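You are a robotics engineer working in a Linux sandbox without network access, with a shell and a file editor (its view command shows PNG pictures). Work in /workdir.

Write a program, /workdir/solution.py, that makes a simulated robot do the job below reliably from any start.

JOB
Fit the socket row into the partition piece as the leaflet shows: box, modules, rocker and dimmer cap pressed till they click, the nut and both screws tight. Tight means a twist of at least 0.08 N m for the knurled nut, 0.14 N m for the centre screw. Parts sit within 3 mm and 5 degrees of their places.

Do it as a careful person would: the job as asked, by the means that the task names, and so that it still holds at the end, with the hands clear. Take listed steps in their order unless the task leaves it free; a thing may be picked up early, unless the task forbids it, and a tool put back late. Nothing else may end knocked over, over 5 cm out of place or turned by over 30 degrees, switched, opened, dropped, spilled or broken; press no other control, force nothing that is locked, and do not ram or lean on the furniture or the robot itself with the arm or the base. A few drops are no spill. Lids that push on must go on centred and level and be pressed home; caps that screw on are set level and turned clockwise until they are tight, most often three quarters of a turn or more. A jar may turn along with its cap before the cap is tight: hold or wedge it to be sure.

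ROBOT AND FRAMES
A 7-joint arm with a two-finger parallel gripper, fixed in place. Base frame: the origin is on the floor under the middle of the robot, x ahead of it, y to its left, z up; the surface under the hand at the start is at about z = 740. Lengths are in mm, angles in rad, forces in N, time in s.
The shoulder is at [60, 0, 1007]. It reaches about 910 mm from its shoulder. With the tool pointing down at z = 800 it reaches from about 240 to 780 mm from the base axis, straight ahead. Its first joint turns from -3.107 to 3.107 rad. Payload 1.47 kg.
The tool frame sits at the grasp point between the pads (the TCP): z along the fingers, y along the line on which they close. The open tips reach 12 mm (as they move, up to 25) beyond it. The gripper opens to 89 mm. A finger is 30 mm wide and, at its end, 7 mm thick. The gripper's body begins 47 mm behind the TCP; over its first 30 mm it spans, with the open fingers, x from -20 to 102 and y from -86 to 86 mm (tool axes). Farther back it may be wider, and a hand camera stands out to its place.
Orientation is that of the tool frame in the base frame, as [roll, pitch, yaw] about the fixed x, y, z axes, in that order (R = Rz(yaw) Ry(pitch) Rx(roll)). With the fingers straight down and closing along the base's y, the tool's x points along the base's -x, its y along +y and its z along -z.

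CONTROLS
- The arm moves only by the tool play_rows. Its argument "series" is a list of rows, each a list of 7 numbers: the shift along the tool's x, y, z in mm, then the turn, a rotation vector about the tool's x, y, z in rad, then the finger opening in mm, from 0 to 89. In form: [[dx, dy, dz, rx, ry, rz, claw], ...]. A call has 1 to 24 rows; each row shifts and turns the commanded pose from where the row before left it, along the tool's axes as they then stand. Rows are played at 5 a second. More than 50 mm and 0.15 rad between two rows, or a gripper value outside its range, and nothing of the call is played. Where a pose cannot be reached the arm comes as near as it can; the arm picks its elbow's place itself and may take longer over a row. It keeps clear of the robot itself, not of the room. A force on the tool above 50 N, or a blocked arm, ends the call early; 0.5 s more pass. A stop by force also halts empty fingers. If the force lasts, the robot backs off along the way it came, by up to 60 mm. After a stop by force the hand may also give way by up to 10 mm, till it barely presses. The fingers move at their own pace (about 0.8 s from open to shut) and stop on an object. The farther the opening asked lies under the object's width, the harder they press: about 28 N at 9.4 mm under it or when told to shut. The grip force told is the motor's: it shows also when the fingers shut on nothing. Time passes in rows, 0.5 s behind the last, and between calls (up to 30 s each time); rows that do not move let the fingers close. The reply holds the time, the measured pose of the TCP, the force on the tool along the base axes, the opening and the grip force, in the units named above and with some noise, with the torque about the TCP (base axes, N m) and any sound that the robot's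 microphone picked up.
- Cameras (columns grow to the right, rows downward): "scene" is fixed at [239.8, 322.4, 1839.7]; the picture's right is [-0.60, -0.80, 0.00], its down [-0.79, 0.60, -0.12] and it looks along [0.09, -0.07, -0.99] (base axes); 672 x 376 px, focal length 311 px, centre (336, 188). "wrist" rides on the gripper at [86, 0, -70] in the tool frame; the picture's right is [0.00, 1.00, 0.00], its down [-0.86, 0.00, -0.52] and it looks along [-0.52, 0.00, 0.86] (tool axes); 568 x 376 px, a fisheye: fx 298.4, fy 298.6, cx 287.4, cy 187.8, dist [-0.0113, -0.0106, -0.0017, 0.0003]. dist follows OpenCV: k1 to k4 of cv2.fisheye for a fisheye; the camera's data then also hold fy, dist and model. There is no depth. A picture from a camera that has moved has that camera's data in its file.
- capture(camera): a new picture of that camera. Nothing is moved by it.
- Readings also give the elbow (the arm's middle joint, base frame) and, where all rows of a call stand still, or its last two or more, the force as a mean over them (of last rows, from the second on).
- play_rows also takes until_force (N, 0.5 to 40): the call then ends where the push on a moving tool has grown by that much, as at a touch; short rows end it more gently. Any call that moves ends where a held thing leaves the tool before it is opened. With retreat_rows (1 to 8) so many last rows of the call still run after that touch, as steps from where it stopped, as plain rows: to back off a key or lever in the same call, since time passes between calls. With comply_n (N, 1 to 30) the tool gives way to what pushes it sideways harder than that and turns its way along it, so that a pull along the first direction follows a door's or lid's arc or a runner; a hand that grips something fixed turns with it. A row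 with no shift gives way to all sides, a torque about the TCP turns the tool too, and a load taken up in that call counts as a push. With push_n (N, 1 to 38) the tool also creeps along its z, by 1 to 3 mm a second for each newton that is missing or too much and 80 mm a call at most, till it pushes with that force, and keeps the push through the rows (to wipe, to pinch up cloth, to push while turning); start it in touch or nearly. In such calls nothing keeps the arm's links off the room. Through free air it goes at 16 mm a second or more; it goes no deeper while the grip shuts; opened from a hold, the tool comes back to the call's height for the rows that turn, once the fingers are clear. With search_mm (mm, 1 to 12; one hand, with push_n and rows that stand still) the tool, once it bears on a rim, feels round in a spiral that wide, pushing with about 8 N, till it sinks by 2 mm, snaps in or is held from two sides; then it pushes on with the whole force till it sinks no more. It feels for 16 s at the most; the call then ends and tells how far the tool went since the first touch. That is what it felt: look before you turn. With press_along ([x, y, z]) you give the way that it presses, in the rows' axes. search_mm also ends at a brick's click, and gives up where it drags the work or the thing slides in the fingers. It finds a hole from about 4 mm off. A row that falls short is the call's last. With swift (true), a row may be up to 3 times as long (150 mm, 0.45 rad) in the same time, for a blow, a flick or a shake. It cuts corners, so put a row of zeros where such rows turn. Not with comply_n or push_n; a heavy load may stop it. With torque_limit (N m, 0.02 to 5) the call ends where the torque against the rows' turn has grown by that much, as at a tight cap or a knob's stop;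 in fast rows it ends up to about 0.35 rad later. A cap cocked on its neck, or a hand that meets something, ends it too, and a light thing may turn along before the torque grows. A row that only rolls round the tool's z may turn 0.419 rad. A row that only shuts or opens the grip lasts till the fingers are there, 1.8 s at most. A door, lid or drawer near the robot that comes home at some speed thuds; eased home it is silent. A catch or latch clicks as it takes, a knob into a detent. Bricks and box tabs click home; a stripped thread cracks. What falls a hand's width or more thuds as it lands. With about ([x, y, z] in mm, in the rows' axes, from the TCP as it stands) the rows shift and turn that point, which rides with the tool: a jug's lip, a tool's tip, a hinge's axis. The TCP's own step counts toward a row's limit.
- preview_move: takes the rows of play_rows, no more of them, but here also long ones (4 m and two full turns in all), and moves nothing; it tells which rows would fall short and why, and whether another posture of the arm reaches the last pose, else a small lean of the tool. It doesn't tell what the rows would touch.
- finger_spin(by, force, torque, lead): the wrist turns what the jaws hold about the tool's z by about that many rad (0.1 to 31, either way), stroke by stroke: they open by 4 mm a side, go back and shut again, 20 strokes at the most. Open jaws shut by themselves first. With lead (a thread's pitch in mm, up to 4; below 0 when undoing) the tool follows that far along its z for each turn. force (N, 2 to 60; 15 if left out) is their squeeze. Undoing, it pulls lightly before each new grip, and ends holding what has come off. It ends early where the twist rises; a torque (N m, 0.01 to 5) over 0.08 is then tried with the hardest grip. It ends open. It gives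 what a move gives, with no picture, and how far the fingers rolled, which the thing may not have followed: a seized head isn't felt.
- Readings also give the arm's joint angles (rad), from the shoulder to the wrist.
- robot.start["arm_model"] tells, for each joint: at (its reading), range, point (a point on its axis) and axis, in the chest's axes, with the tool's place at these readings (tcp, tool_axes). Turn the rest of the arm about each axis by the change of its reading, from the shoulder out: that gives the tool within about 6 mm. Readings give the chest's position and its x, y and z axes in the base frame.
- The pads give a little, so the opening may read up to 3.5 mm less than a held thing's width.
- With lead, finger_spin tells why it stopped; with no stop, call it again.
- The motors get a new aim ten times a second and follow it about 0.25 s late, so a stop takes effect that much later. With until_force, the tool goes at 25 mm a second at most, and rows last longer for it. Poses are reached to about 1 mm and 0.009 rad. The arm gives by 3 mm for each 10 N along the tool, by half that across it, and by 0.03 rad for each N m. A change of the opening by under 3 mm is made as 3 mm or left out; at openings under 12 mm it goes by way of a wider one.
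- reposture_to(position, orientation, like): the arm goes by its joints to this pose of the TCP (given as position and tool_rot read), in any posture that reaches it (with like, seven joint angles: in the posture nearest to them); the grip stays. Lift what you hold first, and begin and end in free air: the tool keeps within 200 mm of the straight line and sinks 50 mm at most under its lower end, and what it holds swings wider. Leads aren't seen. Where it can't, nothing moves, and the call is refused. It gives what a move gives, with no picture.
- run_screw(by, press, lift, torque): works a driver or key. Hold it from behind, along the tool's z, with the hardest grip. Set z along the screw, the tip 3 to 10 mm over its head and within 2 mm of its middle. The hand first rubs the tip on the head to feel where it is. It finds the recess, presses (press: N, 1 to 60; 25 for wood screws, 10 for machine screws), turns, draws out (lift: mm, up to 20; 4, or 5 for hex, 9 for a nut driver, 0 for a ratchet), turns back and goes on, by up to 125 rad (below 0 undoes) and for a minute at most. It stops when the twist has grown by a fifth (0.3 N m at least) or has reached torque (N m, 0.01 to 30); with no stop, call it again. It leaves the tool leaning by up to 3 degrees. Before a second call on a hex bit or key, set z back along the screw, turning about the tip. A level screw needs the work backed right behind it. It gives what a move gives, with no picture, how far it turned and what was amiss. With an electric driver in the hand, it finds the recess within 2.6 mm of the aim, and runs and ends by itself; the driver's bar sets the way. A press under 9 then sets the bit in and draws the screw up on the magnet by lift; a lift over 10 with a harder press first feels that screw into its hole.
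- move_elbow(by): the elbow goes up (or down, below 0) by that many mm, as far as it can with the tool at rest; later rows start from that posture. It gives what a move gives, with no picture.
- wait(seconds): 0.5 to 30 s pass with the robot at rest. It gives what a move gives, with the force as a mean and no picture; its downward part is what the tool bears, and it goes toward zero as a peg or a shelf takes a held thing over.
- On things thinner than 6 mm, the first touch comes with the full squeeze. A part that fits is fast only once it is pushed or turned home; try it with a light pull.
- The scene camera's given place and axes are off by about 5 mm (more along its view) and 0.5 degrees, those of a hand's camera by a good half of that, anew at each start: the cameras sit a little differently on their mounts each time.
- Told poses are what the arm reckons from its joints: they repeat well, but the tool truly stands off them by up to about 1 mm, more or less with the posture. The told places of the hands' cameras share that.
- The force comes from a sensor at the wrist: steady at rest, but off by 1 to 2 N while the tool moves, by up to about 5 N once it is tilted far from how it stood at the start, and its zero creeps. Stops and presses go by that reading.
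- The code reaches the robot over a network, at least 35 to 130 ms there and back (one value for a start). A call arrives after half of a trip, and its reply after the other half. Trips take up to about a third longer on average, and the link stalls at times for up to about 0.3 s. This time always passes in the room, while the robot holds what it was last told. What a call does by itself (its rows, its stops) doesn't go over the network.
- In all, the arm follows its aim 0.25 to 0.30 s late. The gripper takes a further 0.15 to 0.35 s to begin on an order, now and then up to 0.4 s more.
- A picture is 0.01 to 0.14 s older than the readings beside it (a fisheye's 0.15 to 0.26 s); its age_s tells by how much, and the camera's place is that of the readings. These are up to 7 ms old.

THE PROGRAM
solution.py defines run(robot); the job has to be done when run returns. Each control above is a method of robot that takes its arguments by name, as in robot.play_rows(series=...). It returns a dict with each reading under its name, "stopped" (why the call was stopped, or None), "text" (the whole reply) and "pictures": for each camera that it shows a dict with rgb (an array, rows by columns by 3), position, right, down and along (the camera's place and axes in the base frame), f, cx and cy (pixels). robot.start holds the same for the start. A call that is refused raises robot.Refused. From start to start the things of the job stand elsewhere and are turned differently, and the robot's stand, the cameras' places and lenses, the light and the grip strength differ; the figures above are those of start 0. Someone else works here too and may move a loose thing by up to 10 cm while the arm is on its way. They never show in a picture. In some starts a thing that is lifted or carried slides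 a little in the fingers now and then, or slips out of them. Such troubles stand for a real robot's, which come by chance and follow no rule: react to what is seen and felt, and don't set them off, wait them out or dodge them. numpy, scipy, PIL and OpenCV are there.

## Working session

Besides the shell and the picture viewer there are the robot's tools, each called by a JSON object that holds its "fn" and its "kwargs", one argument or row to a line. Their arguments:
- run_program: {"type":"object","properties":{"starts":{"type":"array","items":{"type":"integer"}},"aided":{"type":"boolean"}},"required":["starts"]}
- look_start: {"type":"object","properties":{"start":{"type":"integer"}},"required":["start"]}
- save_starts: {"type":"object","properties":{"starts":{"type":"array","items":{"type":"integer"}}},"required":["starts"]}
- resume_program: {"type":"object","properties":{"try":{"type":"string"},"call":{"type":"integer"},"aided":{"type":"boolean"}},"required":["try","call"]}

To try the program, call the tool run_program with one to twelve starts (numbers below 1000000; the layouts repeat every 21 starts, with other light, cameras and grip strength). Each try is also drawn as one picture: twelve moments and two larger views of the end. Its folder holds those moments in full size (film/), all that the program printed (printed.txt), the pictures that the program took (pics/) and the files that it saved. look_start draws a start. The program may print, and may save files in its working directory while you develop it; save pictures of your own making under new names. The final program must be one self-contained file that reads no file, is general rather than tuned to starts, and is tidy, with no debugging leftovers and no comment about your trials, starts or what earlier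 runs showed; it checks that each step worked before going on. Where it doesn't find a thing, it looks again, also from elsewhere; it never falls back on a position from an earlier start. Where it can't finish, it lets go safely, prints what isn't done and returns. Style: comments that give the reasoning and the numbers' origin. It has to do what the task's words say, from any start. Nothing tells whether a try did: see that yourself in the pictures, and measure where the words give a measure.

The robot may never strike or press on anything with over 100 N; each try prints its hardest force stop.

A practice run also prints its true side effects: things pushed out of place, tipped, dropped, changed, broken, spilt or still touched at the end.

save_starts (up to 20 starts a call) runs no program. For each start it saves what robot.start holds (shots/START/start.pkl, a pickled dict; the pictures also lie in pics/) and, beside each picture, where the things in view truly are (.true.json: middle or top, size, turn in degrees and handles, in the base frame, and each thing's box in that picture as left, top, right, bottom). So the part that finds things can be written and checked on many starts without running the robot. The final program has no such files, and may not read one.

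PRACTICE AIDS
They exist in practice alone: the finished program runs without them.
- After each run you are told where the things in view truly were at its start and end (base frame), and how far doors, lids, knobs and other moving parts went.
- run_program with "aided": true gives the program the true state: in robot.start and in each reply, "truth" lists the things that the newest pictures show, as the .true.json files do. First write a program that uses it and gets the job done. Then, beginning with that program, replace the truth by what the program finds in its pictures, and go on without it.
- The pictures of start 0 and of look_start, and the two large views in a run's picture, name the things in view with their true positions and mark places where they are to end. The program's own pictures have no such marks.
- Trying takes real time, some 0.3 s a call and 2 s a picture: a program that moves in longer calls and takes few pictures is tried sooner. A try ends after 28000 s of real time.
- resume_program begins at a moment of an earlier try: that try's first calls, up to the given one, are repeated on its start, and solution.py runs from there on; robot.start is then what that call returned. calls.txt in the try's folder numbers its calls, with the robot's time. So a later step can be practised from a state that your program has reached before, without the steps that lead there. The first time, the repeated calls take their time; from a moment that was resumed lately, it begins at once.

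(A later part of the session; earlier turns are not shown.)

```bash
cd /workdir; cat src/e_bench.py src/f_hand.py
```

```text
# ---------------------------------------------------------------- the bench

SCREWS = ("first screw", "second screw")
PARTS = ("box", "frame", "dimmer module", "data module", "power module", "switch module",
         "socket cover", "data cover", "dimmer cover", "rocker", "cap", "nut")
# A camera that looks straight down, the top of its picture toward a level pose's +x.
LOOKING_DOWN = flat(0, 0, 0, -np.pi / 2) @ DOWN


def kind_of(name):
    return "screw" if name in SCREWS else name


def shape_of(name):
    return SHAPES[kind_of(name)]


class Bench:
    """Knows where the things are, and moves and looks without hitting them."""

    def __init__(self, robot):
        self.robot, self.arm = robot, Arm(robot)
        self.chain = self.arm.chain
        self.mount = np.eye(4)
        self.camera = inv(self.arm.pose) @ View(robot.start["pictures"]["wrist"]).told
        self.level = 740.                    # the task's figure, until the partition is touched
        self.at = {}                         # name: pose, of all that is known and not in the hand
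        self.last = {}                       # where things were last that have to be looked for
        self.fitted = set()
        self.held, self.in_hand = None, None

    def solids(self, *but):
        found = [T @ shape_of(name).solids for name, T in self.at.items() if name not in but]
        return np.concatenate(found) if found else np.zeros((0, 4, 4))

    def carried(self, T):
        return T @ self.in_hand @ shape_of(self.held).solids if self.held else np.zeros((0, 4, 4))

    def links(self, q):
        """The forearm and the wrist, which are about 100 mm thick."""
        _, points, _ = self.chain.forward(q)
        return np.array([beam(points[3], points[4], 50), beam(points[4], points[6], 45)])

    def room(self, q, solids):
        """How far the arm, the hand and its load are from everything at these joints."""
        T = self.chain.forward(q)[0]
        moving = np.concatenate([T @ hand(self.arm.width), self.carried(T), self.links(q)])
        return min(clearance(moving, solids), lowest(moving) - self.level)

    def aloft(self, q):
        """Joints for the tool pulled in and up, over everything, with the same bearing and roll."""
        bearing = self.chain.polar(self.chain.forward(q)[0])[1]
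        x, y = self.chain.shoulder[:2] + 400 * np.array([np.cos(bearing), np.sin(bearing)])
        high = self.chain.solve(flat(x, y, self.level + 380 + 130 * (self.held == "driver"), bearing) @ DOWN)
        return np.r_[high[:6], q[6]]

    def travel(self, T):
        """Go to a pose in free air, by way of higher ones if the direct way is too tight."""
        start, goal, solids = self.arm.joints, self.chain.solve(T), self.solids()
        if goal is None:
            raise Trouble("a pose is out of reach")
        ends = min(self.room(start, solids), self.room(goal, solids))

        def room(way):
            return min(self.room(a + (b - a) * share, solids) for a, b in zip(way, way[1:])
                       for share in np.linspace(0, 1, 3 + int(np.abs(b - a).max() / 0.1)))

        for way in ([start, goal], [start, self.aloft(goal), goal], [start, self.aloft(start), goal],
                    [start, self.aloft(start), self.aloft(goal), goal]):
            if room(way) >= min(25, 0.8 * ends):
                break
        for q in way[1:-1]:
            self.arm.swing(self.chain.forward(q)[0], q)
        self.arm.swing(T, goal)

    def snap(self):
        """A wrist picture. It may be 0.26 s old and the arm 0.3 s late, so stand first."""
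        self.arm.play([], still=1)
        reply = self.robot.capture(camera="wrist")
        view = View(reply["pictures"]["wrist"], self.arm.pose, self.arm.width).mounted(self.mount)
        keep(view, self.held, reply.get("truth"))
        return view

    def look(self, point, height, heading=0.):
        """A picture of a point from that far above, or None. Where the arm cannot bring the
        camera straight over it, the camera leans."""
        frame, solids = flat(*point[:2], self.level, self.chain.polar(pose(point))[1] + heading), self.solids()
        for lean in np.array([0, 10, -10, 20, -20, 30, -30, 40, -40]) * DEG:
            T = frame @ pose((-height * np.tan(lean), 0, height), (0, -lean, 0)) @ LOOKING_DOWN @ inv(self.camera)
            q = self.chain.solve(T)
            if q is not None and self.room(q, solids) > 20:
                with suppress(Trouble):
                    self.travel(T)
                    view = self.snap()
                    return view.meter(self.at["partition"]) if "partition" in self.at else view
        return None

    def look_over(self, frame, xs, ys, height):
        """Pictures of a grid of points, taken to and fro."""
        points = [(x, y, 0) for row, y in enumerate(ys) for x in xs[::(-1) ** row]]
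        views = [self.look(point, height) for point in apply(frame, points)]
        return [view for view in views if view]

    def blockers(self, view, *but):
        return np.concatenate([self.solids(*but), self.carried(view.tool)])

    def refit(self, name, view, spread=LYING, reach=8.):
        """Correct a thing's place from a picture. False if it is not where it was."""
        shape, blockers = shape_of(name), self.blockers(view, name)
        fit = ScrewFit(self.at[name], view) if name in SCREWS else Fit(shape, self.at[name], [view], spread, reach, blockers)
        if fit.good():
            self.at[name] = squared(shape, fit.pose, [view], blockers)
        return fit.good()

    def calibrate(self):
        """The told camera pose is off by some mm. Pictures of the partition from four rolls of
        the wrist show by how much, but for the height, which a light touch gives."""
        arm, views, centre = self.arm, [], self.at["partition"]
        bearing = self.chain.polar(centre)[1]
        for roll in (-130, -45, 45, 130):
            self.travel(flat(*centre[:2, 3], self.level + 195, bearing + roll * DEG) @ DOWN)
            views.append(self.snap().meter(centre))
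        spread = np.array([15, 15, 5, 0.003, 0.003, 0.1])
        fit = Fit(SHAPES["partition"], centre, views, spread, 14., mount=(np.eye(4), MOUNT))
        over = flat(*fit.pose[:2, 3], self.level + BOARD + tip(20), yaw_of(fit.pose)) @ flat(0, -55, 0, np.pi / 2) @ DOWN
        self.travel(raised(over, 60))
        arm.grip(20)
        arm.line(raised(over, 12), until_force=3)
        if not arm.line(raised(over, -12), step=1.5, until_force=3):
            raise Trouble("the partition was not felt where it was seen")
        self.level = arm.pose[2, 3] - tip(20) - BOARD
        arm.lift(60)
        arm.grip(89)
        spread[2] = 0.05
        fit = Fit(SHAPES["partition"], flat(*fit.pose[:2, 3], self.level, yaw_of(fit.pose)), views, spread, 6.,
                  mount=(fit.mount, MOUNT))
        if not fit.good(0.7):
            raise Trouble("the partition does not fit its pictures")
        self.mount, self.at["partition"] = fit.mount, flat(*fit.pose[:2, 3], self.level, yaw_of(fit.pose))
        say("mount", self.mount[:3, 3], turn_of(self.mount) / DEG, self.level, fit.share, turn_of(fit.pose) / DEG)
        return views

    def find_partition(self):
        """From 560 mm up the fisheye takes in all that the arm can reach in one direction."""
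        self.arm.lift(max(0, self.level + 380 - self.arm.pose[2, 3]))
        for bearing in np.array([0, 40, -40, 80, -80]) * DEG:
            frame = flat(*self.chain.shoulder[:2], self.level, bearing) @ pose((480, 0, 0))
            view = self.look(frame[:3, 3], 560)
            if view:
                survey = Survey([view], frame, (400, 620), 3.)
                view.meter(next(survey.matches(SHAPES["partition"]))[1])
                T = survey.find("partition", least=0.4)
                if T is not None:
                    # Its x runs to the right as the leaflet is read, from the robot's side.
                    away = (T[:3, 3] - self.chain.shoulder) @ T[:3, 1] > 0
                    self.at["partition"] = flat(*T[:2, 3], self.level, yaw_of(T) + np.pi * (not away))
                    return
        raise Trouble("the partition is not found")

    def spot(self, name, survey, least=0.1):
        """Search a survey for a thing, with all that is known left out of it. Gives whether it is there."""
        self.at.pop(name, None)
        survey.cover(self.solids())
        if name not in SCREWS:
            T = survey.find(name, self.solids(), least)
            if T is not None:
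                self.at[name] = T
            return T is not None
        # From afar a screw is a speck. A close look shows whether it is one, and how it lies.
        near = (T for T in survey.brass_spots() if self.chain.polar(T)[0] < 860)
        for T, _ in zip(near, range(4)):
            for heading in (0, 50 * DEG, -50 * DEG):
                view = self.look(T[:3, 3], 215, heading)
                if view and view.sees(raised(T, 3)[None, :3, 3], self.solids())[0]:
                    fit = ScrewFit(T, view)
                    if fit.good():
                        self.at[name] = fit.pose
                        return True
                    break
        return False

    def survey_bench(self, shift=0., height=400.):
        """Twelve pictures cover the bench as far as the arm reaches; from 400 mm up the fingers
        stay over the leaflet and the driver."""
        return self.look_over(self.at["partition"] @ pose((shift, shift, 0)), (-380, -140, 100, 320), (-150, 20, 190), height)

    def whole(self, views):
        return Survey(views, self.at["partition"] @ pose((-20, 50, 0)), (500, 330))

    def explore(self):
        """Find the tall things first, so that the camera can then be calibrated lower down."""
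        self.find_partition()
        views = []
        for shift, height in ((0, 400), (-50, 440), (50, 440)):
            views += self.survey_bench(shift, height)
            behind = Survey(views, self.at["partition"] @ pose((0, 230, 0)), (450, 150))
            if self.spot("leaflet", behind) and self.spot("tool block", self.whole(views)):
                break
        else:
            raise Trouble("the leaflet or the driver is not found")
        self.at["driver"] = self.at["tool block"]
        views += self.calibrate()
        survey = self.whole([view.mounted(self.mount) for view in views])
        rough = self.at.pop("driver")
        self.spot("tool block", survey)
        self.at["driver"] = self.at.setdefault("tool block", rough)
        for name in PARTS:
            self.spot(name, survey)
        for name in ("hand driver", "strip"):
            self.spot(name, survey, 0.3)
        for name in SCREWS:
            self.spot(name, survey)
        for name in (*PARTS, *SCREWS):
            if name not in self.at:
                # It may be hidden by another part, and is looked for again when its turn comes.
                with suppress(Trouble):
                    self.find_again(name)
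        for name, T in self.at.items(): R = inv(self.at['partition']) @ T; say('at', name, R[:3, 3], round(yaw_of(R) / DEG))

    def lose(self, name):
        self.last[name] = self.at.pop(name)

    def account_for(self, name):
        """Find what has been lost sight of, so that nothing unknown lies in the way."""
        for other in set(self.last) - {name}:
            with suppress(Trouble):
                self.find_again(other)
        if name not in self.at:
            self.find_again(name)

    def check_round(self, name, view):
        """Correct a thing's place from a picture, and see whether the parts round it still lie
        as they did; someone may have moved one. Gives whether all is as known."""
        for other in set(PARTS) & set(self.at) - self.fitted - {name}:
            T, shape = self.at[other], shape_of(other)
            blockers = self.solids(other)
            if norm((T - self.at[name])[:2, 3]) < 200 and view.sees(apply(T, shape.edges[:, :3]), blockers).mean() > 0.8:
                fit = Fit(shape, T, [view], LYING, 4., blockers)
                if fit.count >= 20 and not fit.good(0.3):
                    say('moved?', other, fit.share)
                    self.lose(other)
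        if not self.refit(name, view):
            self.lose(name)
        return not self.last

    def find_again(self, name):
        """Look round where a thing was last, then over the whole bench, from new places each time."""
        self.arm.grip(89)
        if name in self.last:
            frame = flat(*self.last.pop(name)[:2, 3], self.level, yaw_of(self.at["partition"]))
            if self.spot(name, Survey(self.look_over(frame, (-70, 70), (-70, 70), 330), frame, (220, 220)), 0.2):
                return
        for shift, height in ((30, 400), (-40, 330)):
            if self.spot(name, self.whole(self.survey_bench(shift, height))):
                return
        raise Trouble(f"the {name} is not found")


# ---------------------------------------------------------------- planning grips

class Grip:
    """A way to hold a part: the camera's heading in the part's frame, the width between the
    pads, and how high over the part's foot the fingertips end. fits: it can be fitted so.
    Pads that come askew need more room, span, until they have turned the part square."""

    def __init__(self, heading, width, low, fits=True, x=0., tilt=0., span=None):
        self.heading, self.width, self.low, self.fits, self.x, self.tilt = heading * DEG, width, low, fits, x, tilt * DEG
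        self.span = span or width

    def tool(self, tilt=0., slide=0.):
        """The tool in the part's frame. A tilt about the closing line keeps the pads flat on
        the part and brings the wrist nearer; then the pads' low corner is set on the middle."""
        tilt += self.tilt
        ends = pose((slide + 22 * np.sin(tilt), 0, self.low + 15 * abs(np.sin(tilt))), (0, -tilt, 0))
        return flat(self.x, 0, 0, self.heading) @ ends @ DOWN @ pose((0, 0, -tip(self.width)))


def square(width, low, across_fits=True):
    return [Grip(heading + skew, width, low, not skew and (heading % 180 == 90 or across_fits),
                 span=width / np.cos(skew * DEG) + 30 * np.tan(abs(skew) * DEG))
            for heading in (0, 90, 180, 270) for skew in (0, -15, 15, -30, 30)]


def round_about(width, low):
    return [Grip(heading, width, low) for heading in range(0, 360, 15)]


GRIPS = {
    # The box hangs level from its middle divider; outside it the fingers would meet the board.
    "box": [Grip(heading, 2, 20) for heading in (90, 270)],
    # Across the row the fingers would land on the box's pins.
    **{name: square(BLOCK, PLATE + 1.5, False) for name in SHAPES if "module" in name},
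    "frame": [Grip(heading, 81, 3) for heading in (0, 180)]
    + [Grip(heading, 24, 1.5, False) for heading in (90, 270)],
    "socket cover": square(COVER, 7), "data cover": square(COVER, 7), "rocker": square(COVER, 7),
    "dimmer cover": square(COVER, 5.5), "nut": round_about(21, 2.5), "cap": round_about(36, 8),
    # The head goes in the pads' corner, so that the shank stands clear of the fingers' side.
    "screw": [Grip(0, HEAD, 1, x=11.5)] + [Grip(heading, HEAD, 1, False, -3, span=HEAD + 8 * abs(np.sin(heading * DEG)))
                                           for heading in range(0, 360, 15)],
    # The driver often stands too far out for an upright hand. From the side the camera also sees its pad.
    "driver": [Grip(270, 42, 172, tilt=tilt) for tilt in (-30, -35, -40)]}
GRIPS["dimmer module"] += [Grip(heading, BUSH, BLOCK_TOP + 1.5, False) for heading in (0, 90, 180, 270)]

HOVER = 90.       # the tool looks from this far over a grip; the fingertips then clear the partition


class Planner(Bench):
    """Finds ways to get at a part. It moves nothing."""

    def reachable(self, T, *rises):
        q = self.chain.solve(T)
        return q is not None and all(self.chain.solve(raised(T, rise), q) is not None for rise in rises)

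    def play_left(self, T, opening, width, solids):
        """The least gap round the hand while it comes down on a grip and shuts."""
        moving = np.concatenate([T @ pose((0, 0, tip(width) - tip(opening))) @ fingers(opening), T @ hand_body(opening)])
        return clearance(np.concatenate([raised(moving, rise) for rise in (0, 8, 20, 40, 65)]), solids, 6.)

    def on_bench(self, T):
        """What lies between things that stand on the bench is bench."""
        hull = cv2.convexHull(np.float32([P[:2, 3] for P in self.at.values()]))
        return cv2.pointPolygonTest(hull, tuple(T[:2, 3]), True) > -10

    def in_opening(self, name):
        shaft = self.at["partition"] @ block(SLOT[0], SLOT[1], 0, BOARD)[None]
        return clearance(self.at[name] @ shape_of(name).solids, shaft) < 0

    def grips(self, name, at):
        """The grips with room for the hand on a part that lies so, the cheapest first: grip,
        tool in the part's frame, opening, and whether the part can be fitted from it."""
        solids, options = self.solids(name), []
        for grip, tilt, slide in product(GRIPS[kind_of(name)], np.array([0, 12, 24, 36, 48, -12, -24]) * DEG, (0, 8, -8)):
            fits = grip.fits and tilt == 0 and slide == 0
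            cost = 10 * (not fits) + 10 * abs(tilt) + abs(slide) / 4 + 20 * (grip.span / grip.width - 1)
            options.append((cost, len(options), grip, grip.tool(tilt, slide), fits, None))
        heapq.heapify(options)
        while options:
            cost, order, grip, tool, fits, opening = heapq.heappop(options)
            if opening:
                yield grip, tool, opening, fits
                continue
            # The play is shared between the part's side of the fingers and the other.
            T, openings = at @ tool, [min(89, grip.span + 2 * margin) for margin in (8, 5, 3)]
            gap, opening = max((min(self.play_left(T, opening, grip.width, solids), (opening - grip.span) / 2 - 1.5), opening)
                               for opening in openings)
            if gap > 0.5 and self.reachable(T, HOVER):
                heapq.heappush(options, (cost + 4 / gap + 0.1 * abs(self.chain.solve(T)[6]), order, grip, tool, fits, opening))

    def way_out(self, name, grip, tool):
        """The tool's poses that take a part up to over the board, or None. A part that reaches
        under the board is first slid clear; one in the opening is turned square to it."""
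        W, T, solids = self.at["partition"], raised(self.at[name], 2), self.solids(name)
        moving = np.concatenate([shape_of(name).solids, tool @ hand(grip.width)])
        board, (x, y) = W @ SHAPES["partition"].solids, (inv(W) @ T)[:2, 3]
        turn = wrap(yaw_of(inv(W) @ T), np.pi / 2) * (shape_of(name).turn != (0, 0) and name not in SCREWS)
        centred = [W @ flat(to, 0, 0, -turn) @ pose((-x, -y, 0)) @ inv(W) @ T
                   for to in (np.clip(x, -80, 80), x) if self.in_opening(name)]
        aside = [W @ pose((far * np.cos(a), far * np.sin(a), 0)) @ inv(W) @ T
                 for far in (4, 8, 14, 22, 35, 50, 70) for a in np.arange(8) * np.pi / 4]
        least = min(1, clearance(T @ moving, solids)) - 0.1

        def slides(ends):
            for end in ends:
                way = [between(T, end, share) for share in np.linspace(0, 1, 2 + int(norm((end - T)[:3, 3]) / 4))]
                if clearance(np.concatenate([P @ moving for P in way]), solids) > least and self.reachable(end @ tool, HOVER):
                    yield way

        for wanted in (2.5, 0.3):
            for way in slides([T, *centred, *aside]):
                if clearance(np.concatenate([raised(way[-1], rise) @ moving for rise in range(0, 64, 8)]), board) > wanted:
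                    return [P @ tool for P in way]
        for way in slides(centred):
            way += self.thread(way[-1], moving, solids)
            if way[-1][2, 3] > self.level + BOARD and self.reachable(way[-1] @ tool, 20):
                return [P @ tool for P in way]
        return None

    def thread(self, T, moving, solids):
        """A module's plate is wider than the opening, so it has to come out tipped about the
        row. Of the ways over a lattice of rise, side step and tip, the widest is taken."""
        axis = self.at["partition"] @ pose((0, 0, PLATE))
        queue, seen = [(-2., 0, 0, (0, 0, 0), [])], {(0, 0, 0)}
        while queue:
            tightness, _, _, here, way = heapq.heappop(queue)
            if here[0] * 3 > BOARD + 25:
                return way
            for step in ((1, 0, 0), (0, 1, 0), (0, -1, 0), (0, 0, 1), (0, 0, -1)):
                rise, side, tipped = there = tuple(np.add(here, step))
                if there not in seen and abs(side) <= 6 and abs(tipped) <= 10:
                    seen.add(there)
                    P = axis @ pose((0, 1.5 * side, 3 * rise), (5 * tipped * DEG, 0, 0)) @ inv(axis) @ T
                    gap = min(clearance(P @ moving, solids, 2.), lowest(P @ moving) - self.level + 1)
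                    if gap > 0.3:
                        heapq.heappush(queue, (max(tightness, -gap), -rise, len(way), there, way + [P]))
        return []

    def plan_grip(self, name):
        """The cheapest grip from which the part can be taken out, or None."""
        for (grip, tool, opening, fits), _ in zip(self.grips(name, self.at[name]), range(12)):
            if self.way_out(name, grip, tool):
                return grip, tool, opening, fits
        return None

    def plan_rake(self, name):
        """Where shut fingers come down behind a part that has no room round it, and by what
        they push it to where it has. They lean over the part so as to reach under the board;
        where even so they cannot get behind it, they come down on top and drag it."""
        T, solids, shut = self.at[name], self.solids(name), hand(0)
        own = T @ shape_of(name).solids
        least = min(1, clearance(own, solids)) - 0.1
        for short, length, heading in product((0, 4, 8, 12, 16), (45, 70, 100), range(0, 360, 30)):
            ahead = flat(*T[:2, 3], self.level, yaw_of(self.at["partition"]) + heading * DEG)
            push = length * ahead[:3, 0]
            if clearance(np.concatenate([pose(push * share) @ own for share in np.linspace(0, 1, 6)]), solids) < least \
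                    or not self.on_bench(pose(push) @ T):
                continue
            best, widest = None, 1.
            for lean, side in product((0, 12, 24, 30, 35, 40), (90, -90)):
                tool = ahead @ pose(turn=(0, lean * DEG, 0)) @ flat(0, 0, 0, side * DEG) @ DOWN @ pose((0, 0, -tip(0)))
                tool = raised(tool, self.level + 1.5 - lowest(tool @ shut))
                while clearance(tool @ shut, own, 3.) < 2:
                    tool = pose(-ahead[:3, 0]) @ tool
                tool = pose(short * ahead[:3, 0]) @ tool
                stroke = [tool @ pose((0, 0, -back)) for back in range(0, 120, 10)] + [pose(push * share) @ tool for share in (0.5, 1)]
                gap = clearance(np.concatenate([P @ shut for P in stroke]), solids, 4.)
                if gap > widest and all(self.reachable(P) for P in (tool, *stroke[-3:])):
                    best, widest = tool, gap
            if best is not None and next(self.grips(name, pose(0.8 * push) @ T), None):
                return best, push
        raise Trouble(f"there is no room to grip the {name}")

    def free_spot(self):
        """The tool's pose for setting the held part down where it is easy to grip again."""
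        name, solids, shape = self.held, self.solids(), shape_of(self.held)
        places = [self.at["partition"] @ pose((x, y, 0)) for x in range(-360, 361, 20) for y in range(-170, 171, 20)
                  if abs(x) > 170 or abs(y) > 75]
        places = sorted(filter(self.on_bench, places), key=lambda place: abs(self.chain.polar(place)[0] - 420))
        for wanted, place, yaw in product((25, 14, 6), places, range(0, 360, 45)):
            spot = place @ flat(0, 0, 0, yaw * DEG)
            T = spot @ inv(self.in_hand)
            if clearance(spot @ shape.solids, solids) < wanted or not self.reachable(T, HOVER):
                continue
            after = [(spot @ grip.tool(), grip.width) for grip in GRIPS[kind_of(name)] if grip.fits]
            if abs(self.chain.solve(T)[6]) < 2 and self.play_left(T, self.arm.width + 16, self.arm.width, solids) > 5 \
                    and any(self.reachable(G, HOVER) and self.play_left(G, min(89, width + 16), width, solids) > 5
                            for G, width in after):
                return T
        raise Trouble(f"there is no free place for the {name}")
```

```bash
cd /workdir; cat src/g_take.py src/h_job.py
```

```text
# ---------------------------------------------------------------- taking and putting

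class Hand(Planner):

    def __init__(self, robot):
        super().__init__(robot)
        self.gripped = 0.                    # the opening when the held part was taken

    def take(self, name):
        """Pick a part up. Gives whether it can be fitted from this grip."""
        arm = self.arm
        for _ in range(12):
            self.account_for(name)
            plan = self.plan_grip(name)
            if plan is None:
                self.rake(name)
                continue
            grip, tool, opening, fits = plan
            say('grip', name, 'heading', grip.heading / DEG, 'lean', lean_of(tool) / DEG, 'opening', opening, fits)
            hover = raised(self.at[name] @ tool, HOVER)
            arm.grip(89)
            self.travel(hover)
            if not self.check_round(name, self.snap()):
                continue
            T, way = self.at[name] @ tool, self.way_out(name, grip, tool)
            if not way or norm(T[:2, 3] - hover[:2, 3]) > 4 or norm(turn_of(inv(T) @ hover)) > 0.06 + 0.1 * (name in SCREWS):
                continue
            arm.grip(opening)
            if not (arm.line(raised(T, HOVER - 15)) or arm.line(T, step=6, until_force=6)):
                arm.grip(0)
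                # The pads give, so the opening reads up to 3.5 mm less than the width.
                if max(0.5, grip.width - 4.5) < arm.width < grip.span + 2.5:
                    # The pads centre and square the part; along them it stays as it lay.
                    off = inv(arm.pose) @ T
                    self.held, self.in_hand = name, pose(off[:3, 3] * (1, 0, 1), turn_of(off) * (0, 1, 0)) @ inv(tool)
                    self.gripped = arm.width
                    del self.at[name]
                    if len(way) > 2 and arm.play(way, until_force=12):
                        raise Trouble(f"the {name} is caught")
                    arm.lift(max(20, hover[2, 3] - arm.aim[2, 3]), step=25)
                    return fits and self.still_held(self.snap())
                say('bad width', arm.width)
                arm.grip(opening)
            arm.line(hover)
        raise Trouble(f"the {name} could not be picked up")

    def rake(self, name):
        arm, (T, push) = self.arm, self.plan_rake(name)
        say('rake', name, push, lean_of(T) / DEG)
        back = pose((0, 0, -110))
        self.travel(T @ back)
        arm.grip(0)
        landed = arm.line(T @ pose((0, 0, -20)), step=5, until_force=4) or arm.line(T, step=2, until_force=3)
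        if arm.aim[2, 3] - T[2, 3] < shape_of(name).height + 2:
            arm.lift(-2 * bool(landed))
            arm.shift(push, step=5, until_force=12)
            self.at[name] = pose((arm.aim - T)[:3, 3] * (1, 1, 0)) @ self.at[name]
        arm.line(arm.aim @ back, step=15)
        self.lose(name)

    def still_held(self, view):
        """Measure how the part sits in the fingers."""
        if self.empty():
            raise Trouble(f"the {self.held} slipped out of the fingers")
        if self.held in SCREWS:
            return True
        shape, guess, pads = shape_of(self.held), view.tool @ self.in_hand, view.tool @ pose((0, 0, 18))
        fit = Fit(shape, guess, [view], GRIPPED, 4., about=pads)
        for slid in (2, 6, 10, 14):
            if not fit.good(0.8):
                other = Fit(shape, raised(guess, -slid), [view], SLID, 6., about=pads)
                fit = other if other.share > fit.share + 0.08 else fit
        if fit.good(0.5):
            self.in_hand = inv(view.tool) @ fit.pose
            say('in hand', self.in_hand[:3, 3], turn_of(self.in_hand @ DOWN) / DEG)
        return fit.good(0.5)

    def empty(self):
        """A screw that was gripped askew may turn in the fingers and get thinner."""
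        return self.arm.slipped or self.arm.width < (3 if self.held in SCREWS else max(0.5, self.gripped - 12))

    def recover(self):
        """After a trouble: get clear, and get the hand free without dropping anything."""
        arm = self.arm
        if self.held and self.empty():
            self.last[self.held], self.held = arm.pose @ self.in_hand, None
        arm.slipped = False
        arm.resync()
        arm.lift(np.clip(self.level + 200 - arm.pose[2, 3], 0, 80), step=15)
        if self.held == "driver":
            self.put_driver_back()
        elif self.held:
            self.set_down()

    def let_go(self, margin=5.):
        self.at[self.held], self.held = self.arm.pose @ self.in_hand, None
        self.arm.grip(max(self.arm.width + 3 + 2 * margin, 16))

    def set_down(self):
        name, T = self.held, self.free_spot()
        self.travel(raised(T, HOVER))
        if self.empty():
            raise Trouble(f"the {name} slipped out of the fingers")
        self.arm.line(raised(T, 12), until_force=8)
        self.arm.line(raised(T, -4), step=2, until_force=3)
        self.let_go()
        self.at[name] = flat(*self.at[name][:2, 3], self.level, yaw_of(self.at[name]))
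        self.arm.lift(HOVER)

    def put_driver_back(self):
        arm, home = self.arm, self.at["tool block"]
        self.travel(raised(home @ inv(self.in_hand), HOVER))
        self.still_held(self.snap())
        T = home @ inv(self.in_hand)
        for aside in [(0, 0)] + [(3 * np.cos(a), 3 * np.sin(a)) for a in np.arange(6) * np.pi / 3]:
            aim = pose((*aside, 0)) @ T
            arm.line(raised(aim, 72), until_force=4)
            arm.line(raised(aim, -3), step=4, until_force=4)
            say('driver down', arm.pose[2, 3] - T[2, 3])
            if arm.pose[2, 3] - T[2, 3] < 6:
                self.let_go(8)
                self.at["driver"] = home
                arm.lift(HOVER)
                return
        raise Trouble("the driver does not go into its block")

    def fetch(self, name):
        """Get a part into the hand the way it is fitted, by way of a free spot if need be."""
        for _ in range(3):
            if self.take(name):
                return
            self.set_down()
        raise Trouble(f"the {name} cannot be gripped the way it is fitted")


# ---------------------------------------------------------------- the job

class Seat:
    """Where a part ends: place in the row and height of its foot over the bench. Coming down it
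    can first touch at entry over that; under inside it is past every rim and can be pressed."""

    def __init__(self, x, z, entry, inside, clicks=False):
        self.pose, self.entry, self.inside, self.clicks = pose((x, 0, z)), entry, inside, clicks


SEATS = {
    "box": Seat(0, 18, 47, 12, True),
    "power module": Seat(PLACES[0], 38, 30, 2.6, True), "data module": Seat(PLACES[1], 38, 30, 2.6, True),
    "switch module": Seat(PLACES[2], 38, 30, 2.6, True), "dimmer module": Seat(PLACES[3], 38, 30, 2.6, True),
    "frame": Seat(0, 63, 37, 1.7),
    "socket cover": Seat(PLACES[0], 70, 8, 2), "data cover": Seat(PLACES[1], 70, 8, 2),
    "rocker": Seat(PLACES[2], 70, 10, 3.5, True), "dimmer cover": Seat(PLACES[3], 70, 30, 2),
    "nut": Seat(PLACES[3], 79, 21, 12), "cap": Seat(PLACES[3], 80, 20, 10, True)}

FLOOR = 70 + COVER_FLOOR          # where a screw enters its cover, over the bench
STANDING = FLOOR + 7.6            # the top of a screw that stands on its thread


class Job(Hand):

    def __init__(self, robot):
        super().__init__(robot)
        self.rest = 0.                       # the upward force told in free air, just over a seat
        self.tight = set()

    def where(self):
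        """The held part's pose in the partition's frame."""
        return inv(self.at["partition"]) @ self.arm.pose @ self.in_hand

    def easiest(self, targets, *rises):
        """Of poses for the held part, the one with room for the arm and its joints far from their ends."""
        solids = self.solids()

        def merit(target):
            T = self.at["partition"] @ target @ inv(self.in_hand)
            if not self.reachable(T, *rises):
                return -np.inf
            q = self.chain.solve(T)
            return min(0, clearance(self.links(q), solids) - 10) - abs(q[6]) - abs(q[3] - 1.8)

        return max(targets, key=merit)

    def line_up(self, target, rise):
        """Hover over a target and give the tool's pose for it. Part and partition are measured
        in one picture, so the errors of arm and camera drop out."""
        partition = self.at["partition"]
        self.travel(raised(partition @ target @ inv(self.in_hand), rise))
        view = self.snap()
        if not self.still_held(view):
            raise Trouble(f"the {self.held} has shifted in the fingers")
        fit = Fit(SHAPES["partition"], partition, [view], np.array([1, 1, 0.05, 0.001, 0.001, 0.005]), 4.,
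                  self.blockers(view, "partition"))
        return (fit.pose if fit.good() else partition) @ target @ inv(self.in_hand)

    def lower(self, T, entry, inside, reach=4):
        """Bring the tool down toward T, feeling round wherever the part lands on a rim."""
        arm = self.arm
        arm.line(raised(T, entry + 4), until_force=8)
        arm.heard = ""
        self.rest = arm.force[2]
        for _ in range(3):
            arm.line(raised(T, -3), step=2, until_force=5)
            landed = arm.pose[2, 3] - T[2, 3]
            say('landed', landed, self.where()[:3, 3])
            if landed < inside:
                return True
            arm.push(10, 2, self.rest, search_mm=reach)
            found = arm.pose[2, 3] - T[2, 3]
            say('searched', found, self.where()[:3, 3])
            arm.relax(self.rest)
            if found < inside:
                return True
            if landed - found > 1.5:
                T = pose((*(arm.pose - T)[:2, 3], 0)) @ T
            arm.lift(1.5)
        return False

    def set_in(self, name):
        """Fetch a part and lower it into its seat."""
        seat = SEATS[name]
        self.fetch(name)
        turns = range(0, 360, 15 if name in ("nut", "cap") else 180)
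        target = self.easiest([seat.pose @ flat(0, 0, 0, turn * DEG) for turn in turns], -3, seat.entry + 45)
        for _ in range(3):
            T = self.line_up(target, seat.entry + 45)
            if self.lower(T, seat.entry, seat.inside):
                if self.still_held(self.snap()) and self.where()[2, 3] - target[2, 3] < seat.inside + 0.5:
                    return target
            self.arm.line(raised(T, seat.entry + 45), step=10)
        raise Trouble(f"the {name} does not go into its place")

    def leave(self, name, target):
        """Let go of a fitted part and see that it stays, within the task's 3 mm and 5 degrees."""
        if self.held:
            self.let_go(3)
        self.arm.lift(HOVER)
        self.arm.grip(89)
        self.at[name] = self.at["partition"] @ target
        view = self.snap()
        fit = Fit(shape_of(name), self.at[name], [view], np.array([1, 1, 1, 0.01, 0.01, 0.02]), 5., self.blockers(view, name))
        off = inv(self.at[name]) @ fit.pose
        say(name, 'off its place', off[:3, 3], turn_of(off) / DEG, fit.share)
        if not fit.good(0.4):
            self.lose(name)
            raise Trouble(f"the {name} is not seen in its place")
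        if norm(off[:3, 3]) > 3 or norm(turn_of(off)) > 5 * DEG:
            self.at[name] = fit.pose
            raise Trouble(f"the {name} sits askew")
        self.fitted.add(name)

    def press_home(self, name):
        """Where a part slides in the grip before it clicks, press on its top with the fingertips.
        On a module they stand apart, to both sides of what rises from its middle."""
        arm, opening = self.arm, 20 * ("module" in name)
        top = {"box": RIM - 3}.get(name, BLOCK_TOP if opening else shape_of(name).height)
        self.let_go(3)
        part = self.at[name]
        T = flat(*part[:2, 3], part[2, 3] + top + tip(opening), yaw_of(arm.aim)) @ DOWN
        arm.line(raised(T, 25), step=10)
        arm.grip(opening)
        arm.line(raised(T, -8), step=2, until_force=5)
        return arm.press(47, "snap", self.rest)

    def fit_part(self, name):
        arm, target = self.arm, self.set_in(name)
        # Push fits take up to 45 N; at 50 N the robot stops by itself.
        if SEATS[name].clicks and not ("snap" in arm.heard or arm.press(47, "snap", self.rest) or self.press_home(name)):
            raise Trouble(f"the {name} does not click")
        self.leave(name, target)

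    def fit_nut(self, name):
        arm = self.arm
        target = self.set_in(name)
        for _ in range(6):
            stopped = arm.call("finger_spin", by=20, force=15, torque=0.14, lead=1.)
            arm.resync()
            say('spun', self.where()[:3, 3])
            if stopped:
                break
        if not (stopped and "torque asked for" in stopped):
            raise Trouble("the nut does not get tight")
        self.leave(name, target)

    def stand_screw(self, name, x):
        """The hand is pitched nearly level so that the screw hangs upright. Pointing along the
        row, the fingers lie in the data cover's channel and can set it 6 mm deep."""
        arm = self.arm
        self.fetch(name)
        T = self.at["partition"] @ pose((x, 0, FLOOR - 6)) @ inv(SCREW_TIP) @ inv(self.in_hand)
        self.travel(raised(T, 55))
        # Under the cover's 3 mm floor comes the module's hole; only in that does it stay upright.
        if not self.lower(T, 8, 1.7, reach=3):
            raise Trouble("the screw does not go into its hole")
        self.let_go(3)
        self.fitted.add(name)
        arm.lift(50)
        view = self.look(self.at[name][:3, 3], 230)

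    def drive_screw(self, x):
        arm = self.arm
        target = self.easiest([flat(x, 0, STANDING - BIT, turn * DEG) for turn in range(0, 360, 30)], -10, 30)
        T = self.line_up(target, 30)
        for aside in [(0, 0)] + [(r * np.cos(a), r * np.sin(a)) for r in (2, 3.6) for a in np.arange(6) * np.pi / 3 + r]:
            aim = pose((*aside, 0)) @ T
            arm.line(raised(aim, 5), step=5, until_force=4, still=1)
            # The arm's aim is coarse in angle, which counts at the end of the long driver.
            aim = pose((*((aim - arm.pose) @ self.in_hand)[:2, 3], 0)) @ aim
            rest = arm.force[2]
            arm.line(raised(aim, -6), step=1, until_force=3)
            touch = self.where()[2, 3] - target[2, 3]
            say('bit touch', aside, self.where()[:3, 3], touch)
            # In the recess the tip stands 2.5 mm under the head's top, beside the head over 5 mm.
            if -4.5 < touch < -1.1:
                arm.heard = ""
                for _ in range(5):
                    arm.push(13, 8, rest)
                    if "click" in arm.heard:
                        break
                twist = arm.reply["moment"][2]
                say('driven', twist, self.where()[:3, 3], 'click' in arm.heard)
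                arm.relax(rest)
                self.unwind()
                if twist > 0.25:
                    arm.lift(30, step=3, until_force=8)
                    return
            arm.lift(8, step=3)
        raise Trouble("the bit finds no recess")

    def unwind(self):
        """The clutch leaves the bit wedged in the screw; the hand gives way to the twist."""
        arm = self.arm
        for _ in range(3):
            twist = arm.reply["moment"][2]
            if abs(twist) < 0.1:
                break
            axis = (arm.aim @ self.in_hand)[:3, 3]
            arm.line(pose(axis, (0, 0, 0.09 * twist)) @ pose(-axis) @ arm.aim, still=2)

    def tighten_screws(self):
        self.take("driver")
        for name, x in zip(SCREWS, PLACES[1::-1]):
            if name not in self.tight:
                self.drive_screw(x)
                self.tight.add(name)
        self.put_driver_back()

    def clear_opening(self):
        """What lies under the opening would be shut in by the box. One part may be in the way of another."""
        for name in sorted((*PARTS, *SCREWS), key=lambda name: -shape_of(name).height) * 2:
            if name in self.at and self.in_opening(name):
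                self.attempt(lambda: (self.take(name), self.set_down()), tries=2)
        self.account_for("box")
        if any(self.in_opening(name) for name in (*PARTS, *SCREWS) if name in self.at):
            raise Trouble("a part lies under the opening")

    def attempt(self, step, *arguments, tries=4):
        """Try a step till it works. Gives None then, else the last trouble."""
        for _ in range(tries):
            try:
                step(*arguments)
                return None
            except Trouble as error:
                trouble = error
                say('TROUBLE', trouble); print('TROUBLE', trouble); save(self, 'trouble%d' % _N[0])
            for _ in range(3):
                try:
                    self.recover()
                    break
                except Trouble as error:
                    say('TROUBLE in recover', error); print('TROUBLE in recover', error)
            else:
                break
        return trouble

    def steps(self):
        """The leaflet's steps in its order."""
        def fit(*names):
            return [(f"the {name}", self.fit_nut if name == "nut" else self.fit_part, name) for name in names]

        return [("finding the parts", self.explore), ("clearing the opening", self.clear_opening),
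                *fit("box", "power module", "data module", "switch module", "dimmer module", "frame",
                     "socket cover", "data cover"),
                ("the data cover's screw", self.stand_screw, SCREWS[0], PLACES[1]),
                ("the socket cover's screw", self.stand_screw, SCREWS[1], PLACES[0]),
                ("tightening the screws", self.tighten_screws), *fit("rocker", "dimmer cover", "nut", "cap")]
```

```bash
cd /workdir; cat dev/t7.py dev/t6.py dev/trace.py dev/aid.py dev/lib.py dev/ed.py dev/holds.py dev/lastv.py dev/plan.py
```

```text
def go(b,first=None,last=None):
    steps=b.steps()
    if first: steps=steps[[s[0] for s in steps].index(first)+1:]
    for what,step,*a in steps:
        t=b.attempt(step,*a)
        if t: print('FAILED',what,t); return
        save(b,what)
        if what==last: return
    print('ALL DONE')
def run(robot):
  try: go(Job(robot))
  finally: dump()
def run(robot):
  try:
    b=restore(Job,robot,'033_start31','nut')
    b.fit_part('cap'); save(b,'cap')
  finally: dump()
import pickle as _pk, re as _re, os as _os
np.set_printoptions(precision=2, suppress=True, linewidth=200)
_LOG = open('trace.txt', 'w') if _os.path.basename(_os.getcwd()) not in ('dev', 'workdir', 'src') else open(_os.devnull, 'w')
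_N = [0]
_VIEWS = []
_DRAW = [True]
def say(*a):
    print(*a, file=_LOG, flush=True)
def _short(t):
    t=t.replace('the force on the tool changed by as much as was asked; the commanded pose now lies on the row\'s line, as far along as the tool got','FORCE')
    return _re.sub(r'mean force: \[.*?\]','',t)[:400]
def trace(arm, control, arguments):
    _N[0] += 1
    r = arm.reply
    extra = [l for l in r['text'].split('\n') if not _re.match(r'(time_s|position|tool_rot|contact_force|moment|width|grasp_force|joint|elbow|chest)', l)]
    opt = {k: v for k, v in arguments.items() if k not in ('series','position','like','orientation')}
    say('  #%d' % _N[0], control if control != 'play_rows' else 'rows%d' % len(arguments['series']), opt or '', 't', r['time_s'], r['position'], 'F', r['contact_force'], 'w', r['width'], r['grasp_force'], 'j3 %.2f' % r['joint angles'][2], _short(' | '.join(extra)))
_FITS = [0]
def trace_fit(fit, shape, views, seen):
    if not _DRAW[0] or len(views) > 1 or __import__("sys")._getframe(2).f_code.co_name=="check_round": return
    _FITS[0] += 1
    v = views[0]; shown, pixels, normal, found = seen[0]
    im = cv2.resize(v.data['rgb'][..., ::-1], None, fx=2, fy=2, interpolation=cv2.INTER_CUBIC)
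    P = v.project(apply(fit.pose, shape.edges[shown, :3]))
    for q, p, n, f in zip(P, pixels, normal, found):
        ok = f and abs((q - p) @ n) < 0.8
        cv2.circle(im, tuple(int(k) for k in (q + .5) * 2), 1, (0, 255, 0) if ok else (255, 0, 255), -1)
    name = [k for k, s in SHAPES.items() if s is shape]
    cv2.imwrite('fit%03d_%s.jpg' % (_FITS[0], name[0].replace(' ', '_') if name else 'x'), im)
    say('   fit', _FITS[0], name, fit.pose[:3, 3], turn_of(fit.pose) / DEG, 'share %.2f n %d miss %.2f' % (fit.share, fit.count, fit.miss))
def keep(view, tag, truth=None):
    _N[0] += 1
    _VIEWS.append(dict(pic=view.data, tool=view.tool, opening=getattr(view, 'opening', 0), camera=view.camera, tag=tag, call=_N[0], truth=truth))
    say('  #%d' % _N[0], 'capture', len(_VIEWS) - 1, tag)
def dump(**more):
    _pk.dump(dict(views=_VIEWS, **more), open('views.pkl', 'wb'))
NAMES={'cavity box':'box','four-way frame':'frame','switch rocker':'rocker','knurled nut':'nut','dimmer cap':'cap','electric cross screwdriver':'driver','socket row leaflet':'leaflet','tool block':'tool block'}
def aided_world(b):
    import sys,pickle,glob
    T0={t['name']:t['centre'] for t in b.robot.start['truth']}
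    def miss(i):
        L={t['name']:t['centre'] for t in pickle.load(open('/workdir/dev/truth.pkl','rb'))[i]}
        return np.median([norm(np.array(L[n])-T0[n]) for n in T0 if n in L])
    layout=min(range(20),key=miss); say('layout',layout)
    f=[x for x in glob.glob('/workdir/runs/0*_start%d/log.pkl'%layout) if x.split('/')[3][:3] in('009','010','011')][0]
    L=pickle.load(open(f,'rb')); x=pickle.load(open('/workdir/dev/part.pkl','rb'))[layout]
    b.at['partition']=flat(x[0],x[1],740,x[3]/100); S=[]
    for e in L['log']:
        for t in e['truth']:
            n=NAMES.get(t['name'],t['name'])
            if n=='centre screw':
                if not any(np.allclose(t['centre'],u['centre'],atol=3) for u in S): S.append(t)
            elif n in SHAPES:
                b.at[n]=flat(*t['centre'][:2],740,t['yaw']*DEG)
                if n=='leaflet': b.at[n]=b.at[n]@pose((0,-96,0))
    for n in('driver','tool block'): b.at[n]=b.at['partition']@pose((-440,100,0))
    for i,t in enumerate(S): b.at['screw %d'%(i+1)]=flat(*t['centre'][:2],740,t['yaw']*DEG+np.pi)@pose((4.5,0,0))
def save(b,tag):
    d={k:v for k,v in b.__dict__.items() if k not in('robot','arm','chain')}
    _pk.dump((d,b.chain.__dict__,b.arm.aim,b.arm.opening,_N[0]),open('state_%s.pkl'%tag.replace(' ','_'),'wb')); say('== saved',tag,'at call',_N[0])
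def restore(cls,robot,run,tag):
    import glob
    d,ch,aim,opening,n=_pk.load(open(glob.glob('/workdir/runs/%s*/state_%s.pkl'%(run,tag.replace(' ','_')))[0],'rb'))
    b=cls.__new__(cls); b.__dict__.update(d); b.robot=robot; b.chain=Chain.__new__(Chain); b.chain.__dict__.update(ch)
    a=b.arm=Arm.__new__(Arm); a.robot,a.chain,a.reply,a.heard,a.aim,a.opening,a.slipped=robot,b.chain,robot.start,'',aim,opening,False; _N[0]=n
    a.play([],1); return b
import sys,glob,pickle,os
os.chdir('/workdir')
for _f in sorted(glob.glob('/workdir/src/[a-y]_*.py'))+['/workdir/dev/trace.py']: exec(compile(open(_f).read(),_f,'exec'))
_DRAW[0]=False
sys.path.insert(0,'/workdir')
from mont import mont
def load(run):
    D=pickle.load(open(glob.glob('/workdir/runs/%s*/views.pkl'%run)[0],'rb'))
    out=[]
    for e in D['views']:
        v=View(e['pic'],e['tool'],e['opening']); v.camera=e['camera']; v.tag=e['tag']; v.truth=e['truth']; v.opening=e['opening']; v.call=e['call']; out.append(v)
    return out,D
def sub(f,a,b):
    f='/workdir/src/'+f if '/' not in f else f
    s=open(f).read(); assert s.count(a)==1,(f,a[:60],s.count(a)); open(f,'w').write(s.replace(a,b))
def between_(f,a,b,new):
    """replace from the start of a up to (not including) b; b None = end of file"""
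    f='/workdir/src/'+f if '/' not in f else f
    s=open(f).read(); assert s.count(a)==1,(f,a,s.count(a)); i=s.index(a); j=s.index(b,i+1) if b else len(s); open(f,'w').write(s[:i]+new+s[j:])
import sys,re,glob,numpy as np
for f in sorted(glob.glob('/workdir/runs/%s*/trace.txt'%sys.argv[1])):
    out=[];cur=None
    for l in open(f):
        if l.startswith('grip '):
            cur=[l[5:l.index(' heading')],[], '' if 'True' in l else '~'];out.append(cur)
        elif l.startswith('in hand') and cur:
            cur[1].append([float(x) for x in re.findall(r'-?\d+\.?\d*',l)])
        elif 'TROUBLE a thing slipped' in l and cur: cur[2]+='!SLIP'
    s=[]
    for n,v,t in out:
        if v:
            v=np.array(v); d=v-v[0]; k=np.abs(d[:,:3]).max(1).argmax()
            if np.abs(d[k,:3]).max()>1.3: t+=' moved%s'%d[k].round(1).tolist()
            t+=' z%.0f'%v[0,2]
        s.append(''.join(w[:3] for w in n.split())+t)
    print(f.split('/')[3],' | '.join(s))
from lib import *
# lastv.py out run:index ...   montage of saved views
ims=[];lab=[]
for a in sys.argv[1:]:
    run,idx=a.split(':'); V,D=load(run)
    for i in idx.split(','): ims.append(V[int(i)].data['rgb'][...,::-1].copy()); lab.append(run+':'+i)
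mont(ims,2 if len(ims)<=4 else 3,'v/a.png',1.0,lab)
from lib import *
import time
WORLDS=pickle.load(open('/workdir/dev/worlds.pkl','rb'))
START=pickle.load(open('/workdir/shots/0/start.pkl','rb'))
class R: start=START
def job(s):
    b=Job(R); W,at=WORLDS[s]; b.level=739.8; b.at['partition']=W
    ren={'screw 1':SCREWS[0],'screw 2':SCREWS[1],'cross screwdriver':'hand driver'}
    for n,T in at.items():
        n=ren.get(n,n)
        if kind_of(n) in SHAPES and n!='partition': b.at[n]=T
    for n in('driver','tool block'): b.at[n]=W@pose((-440,100,0))
    b.at['strip']=W@pose((300,68,0)); b.arm.reply=dict(START)
    return b
def rel(b,n):
    T=inv(b.at['partition'])@b.at[n]; return '(%.0f,%.0f,%.0f°)'%(T[0,3],T[1,3],yaw_of(T)/DEG)
if __name__=='__main__':
  for s in map(int,sys.argv[1:]) if sys.argv[1:] else range(20):
    b=job(s); W=b.at['partition']; t0=time.time()
    inside=sorted([n for n in (*PARTS,*SCREWS) if n in b.at and b.in_opening(n)],key=lambda n:-shape_of(n).height)
    msg=[]
    for n in list(inside)+["box","power module","data module","switch module","dimmer module","frame","socket cover","data cover",*SCREWS,"driver","rocker","dimmer cover","nut","cap"]:
        if n not in b.at: continue
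        tag='*' if n in inside else ''
        try:
            p=b.plan_grip(n)
            if p is None:
                T,push=b.plan_rake(n); msg.append('%s%s RAKE lean%.0f %s'%(n,rel(b,n),lean_of(T)/DEG,(inv(W)[:3,:3]@push)[:2])); b.at[n]=pose(push)@b.at[n]; p=b.plan_grip(n)
            g,tool,op,fits=p; way=b.way_out(n,g,tool)
            if (not fits and n!='frame' and (g.span>g.width or lean_of(tool)>.5)) or tag or len(way)>2: msg.append('%s%s%s %s h%.0f lean%.0f op%.0f way%d'%(tag,n,rel(b,n),'fit' if fits else 'stage',g.heading/DEG,lean_of(tool)/DEG,op,len(way)))
            if not fits or tag:
                b.held,b.in_hand=n,inv(tool); b.arm.reply['width']=g.width; b.lose(n); b.at[n]=b.free_spot()@b.in_hand; b.held=None
                if not b.plan_grip(n)[3]: msg.append(n+' STAGED BADLY')
        except Trouble as t: msg.append('%s%s %s'%(tag,n,t)); b.held=None
        if tag: inside.remove(n)
        elif n in SEATS: b.at[n]=W@SEATS[n].pose
        elif n!='driver': b.at.pop(n,0)
    print(s,'%.0fs'%(time.time()-t0),'; '.join(msg),flush=True)
```

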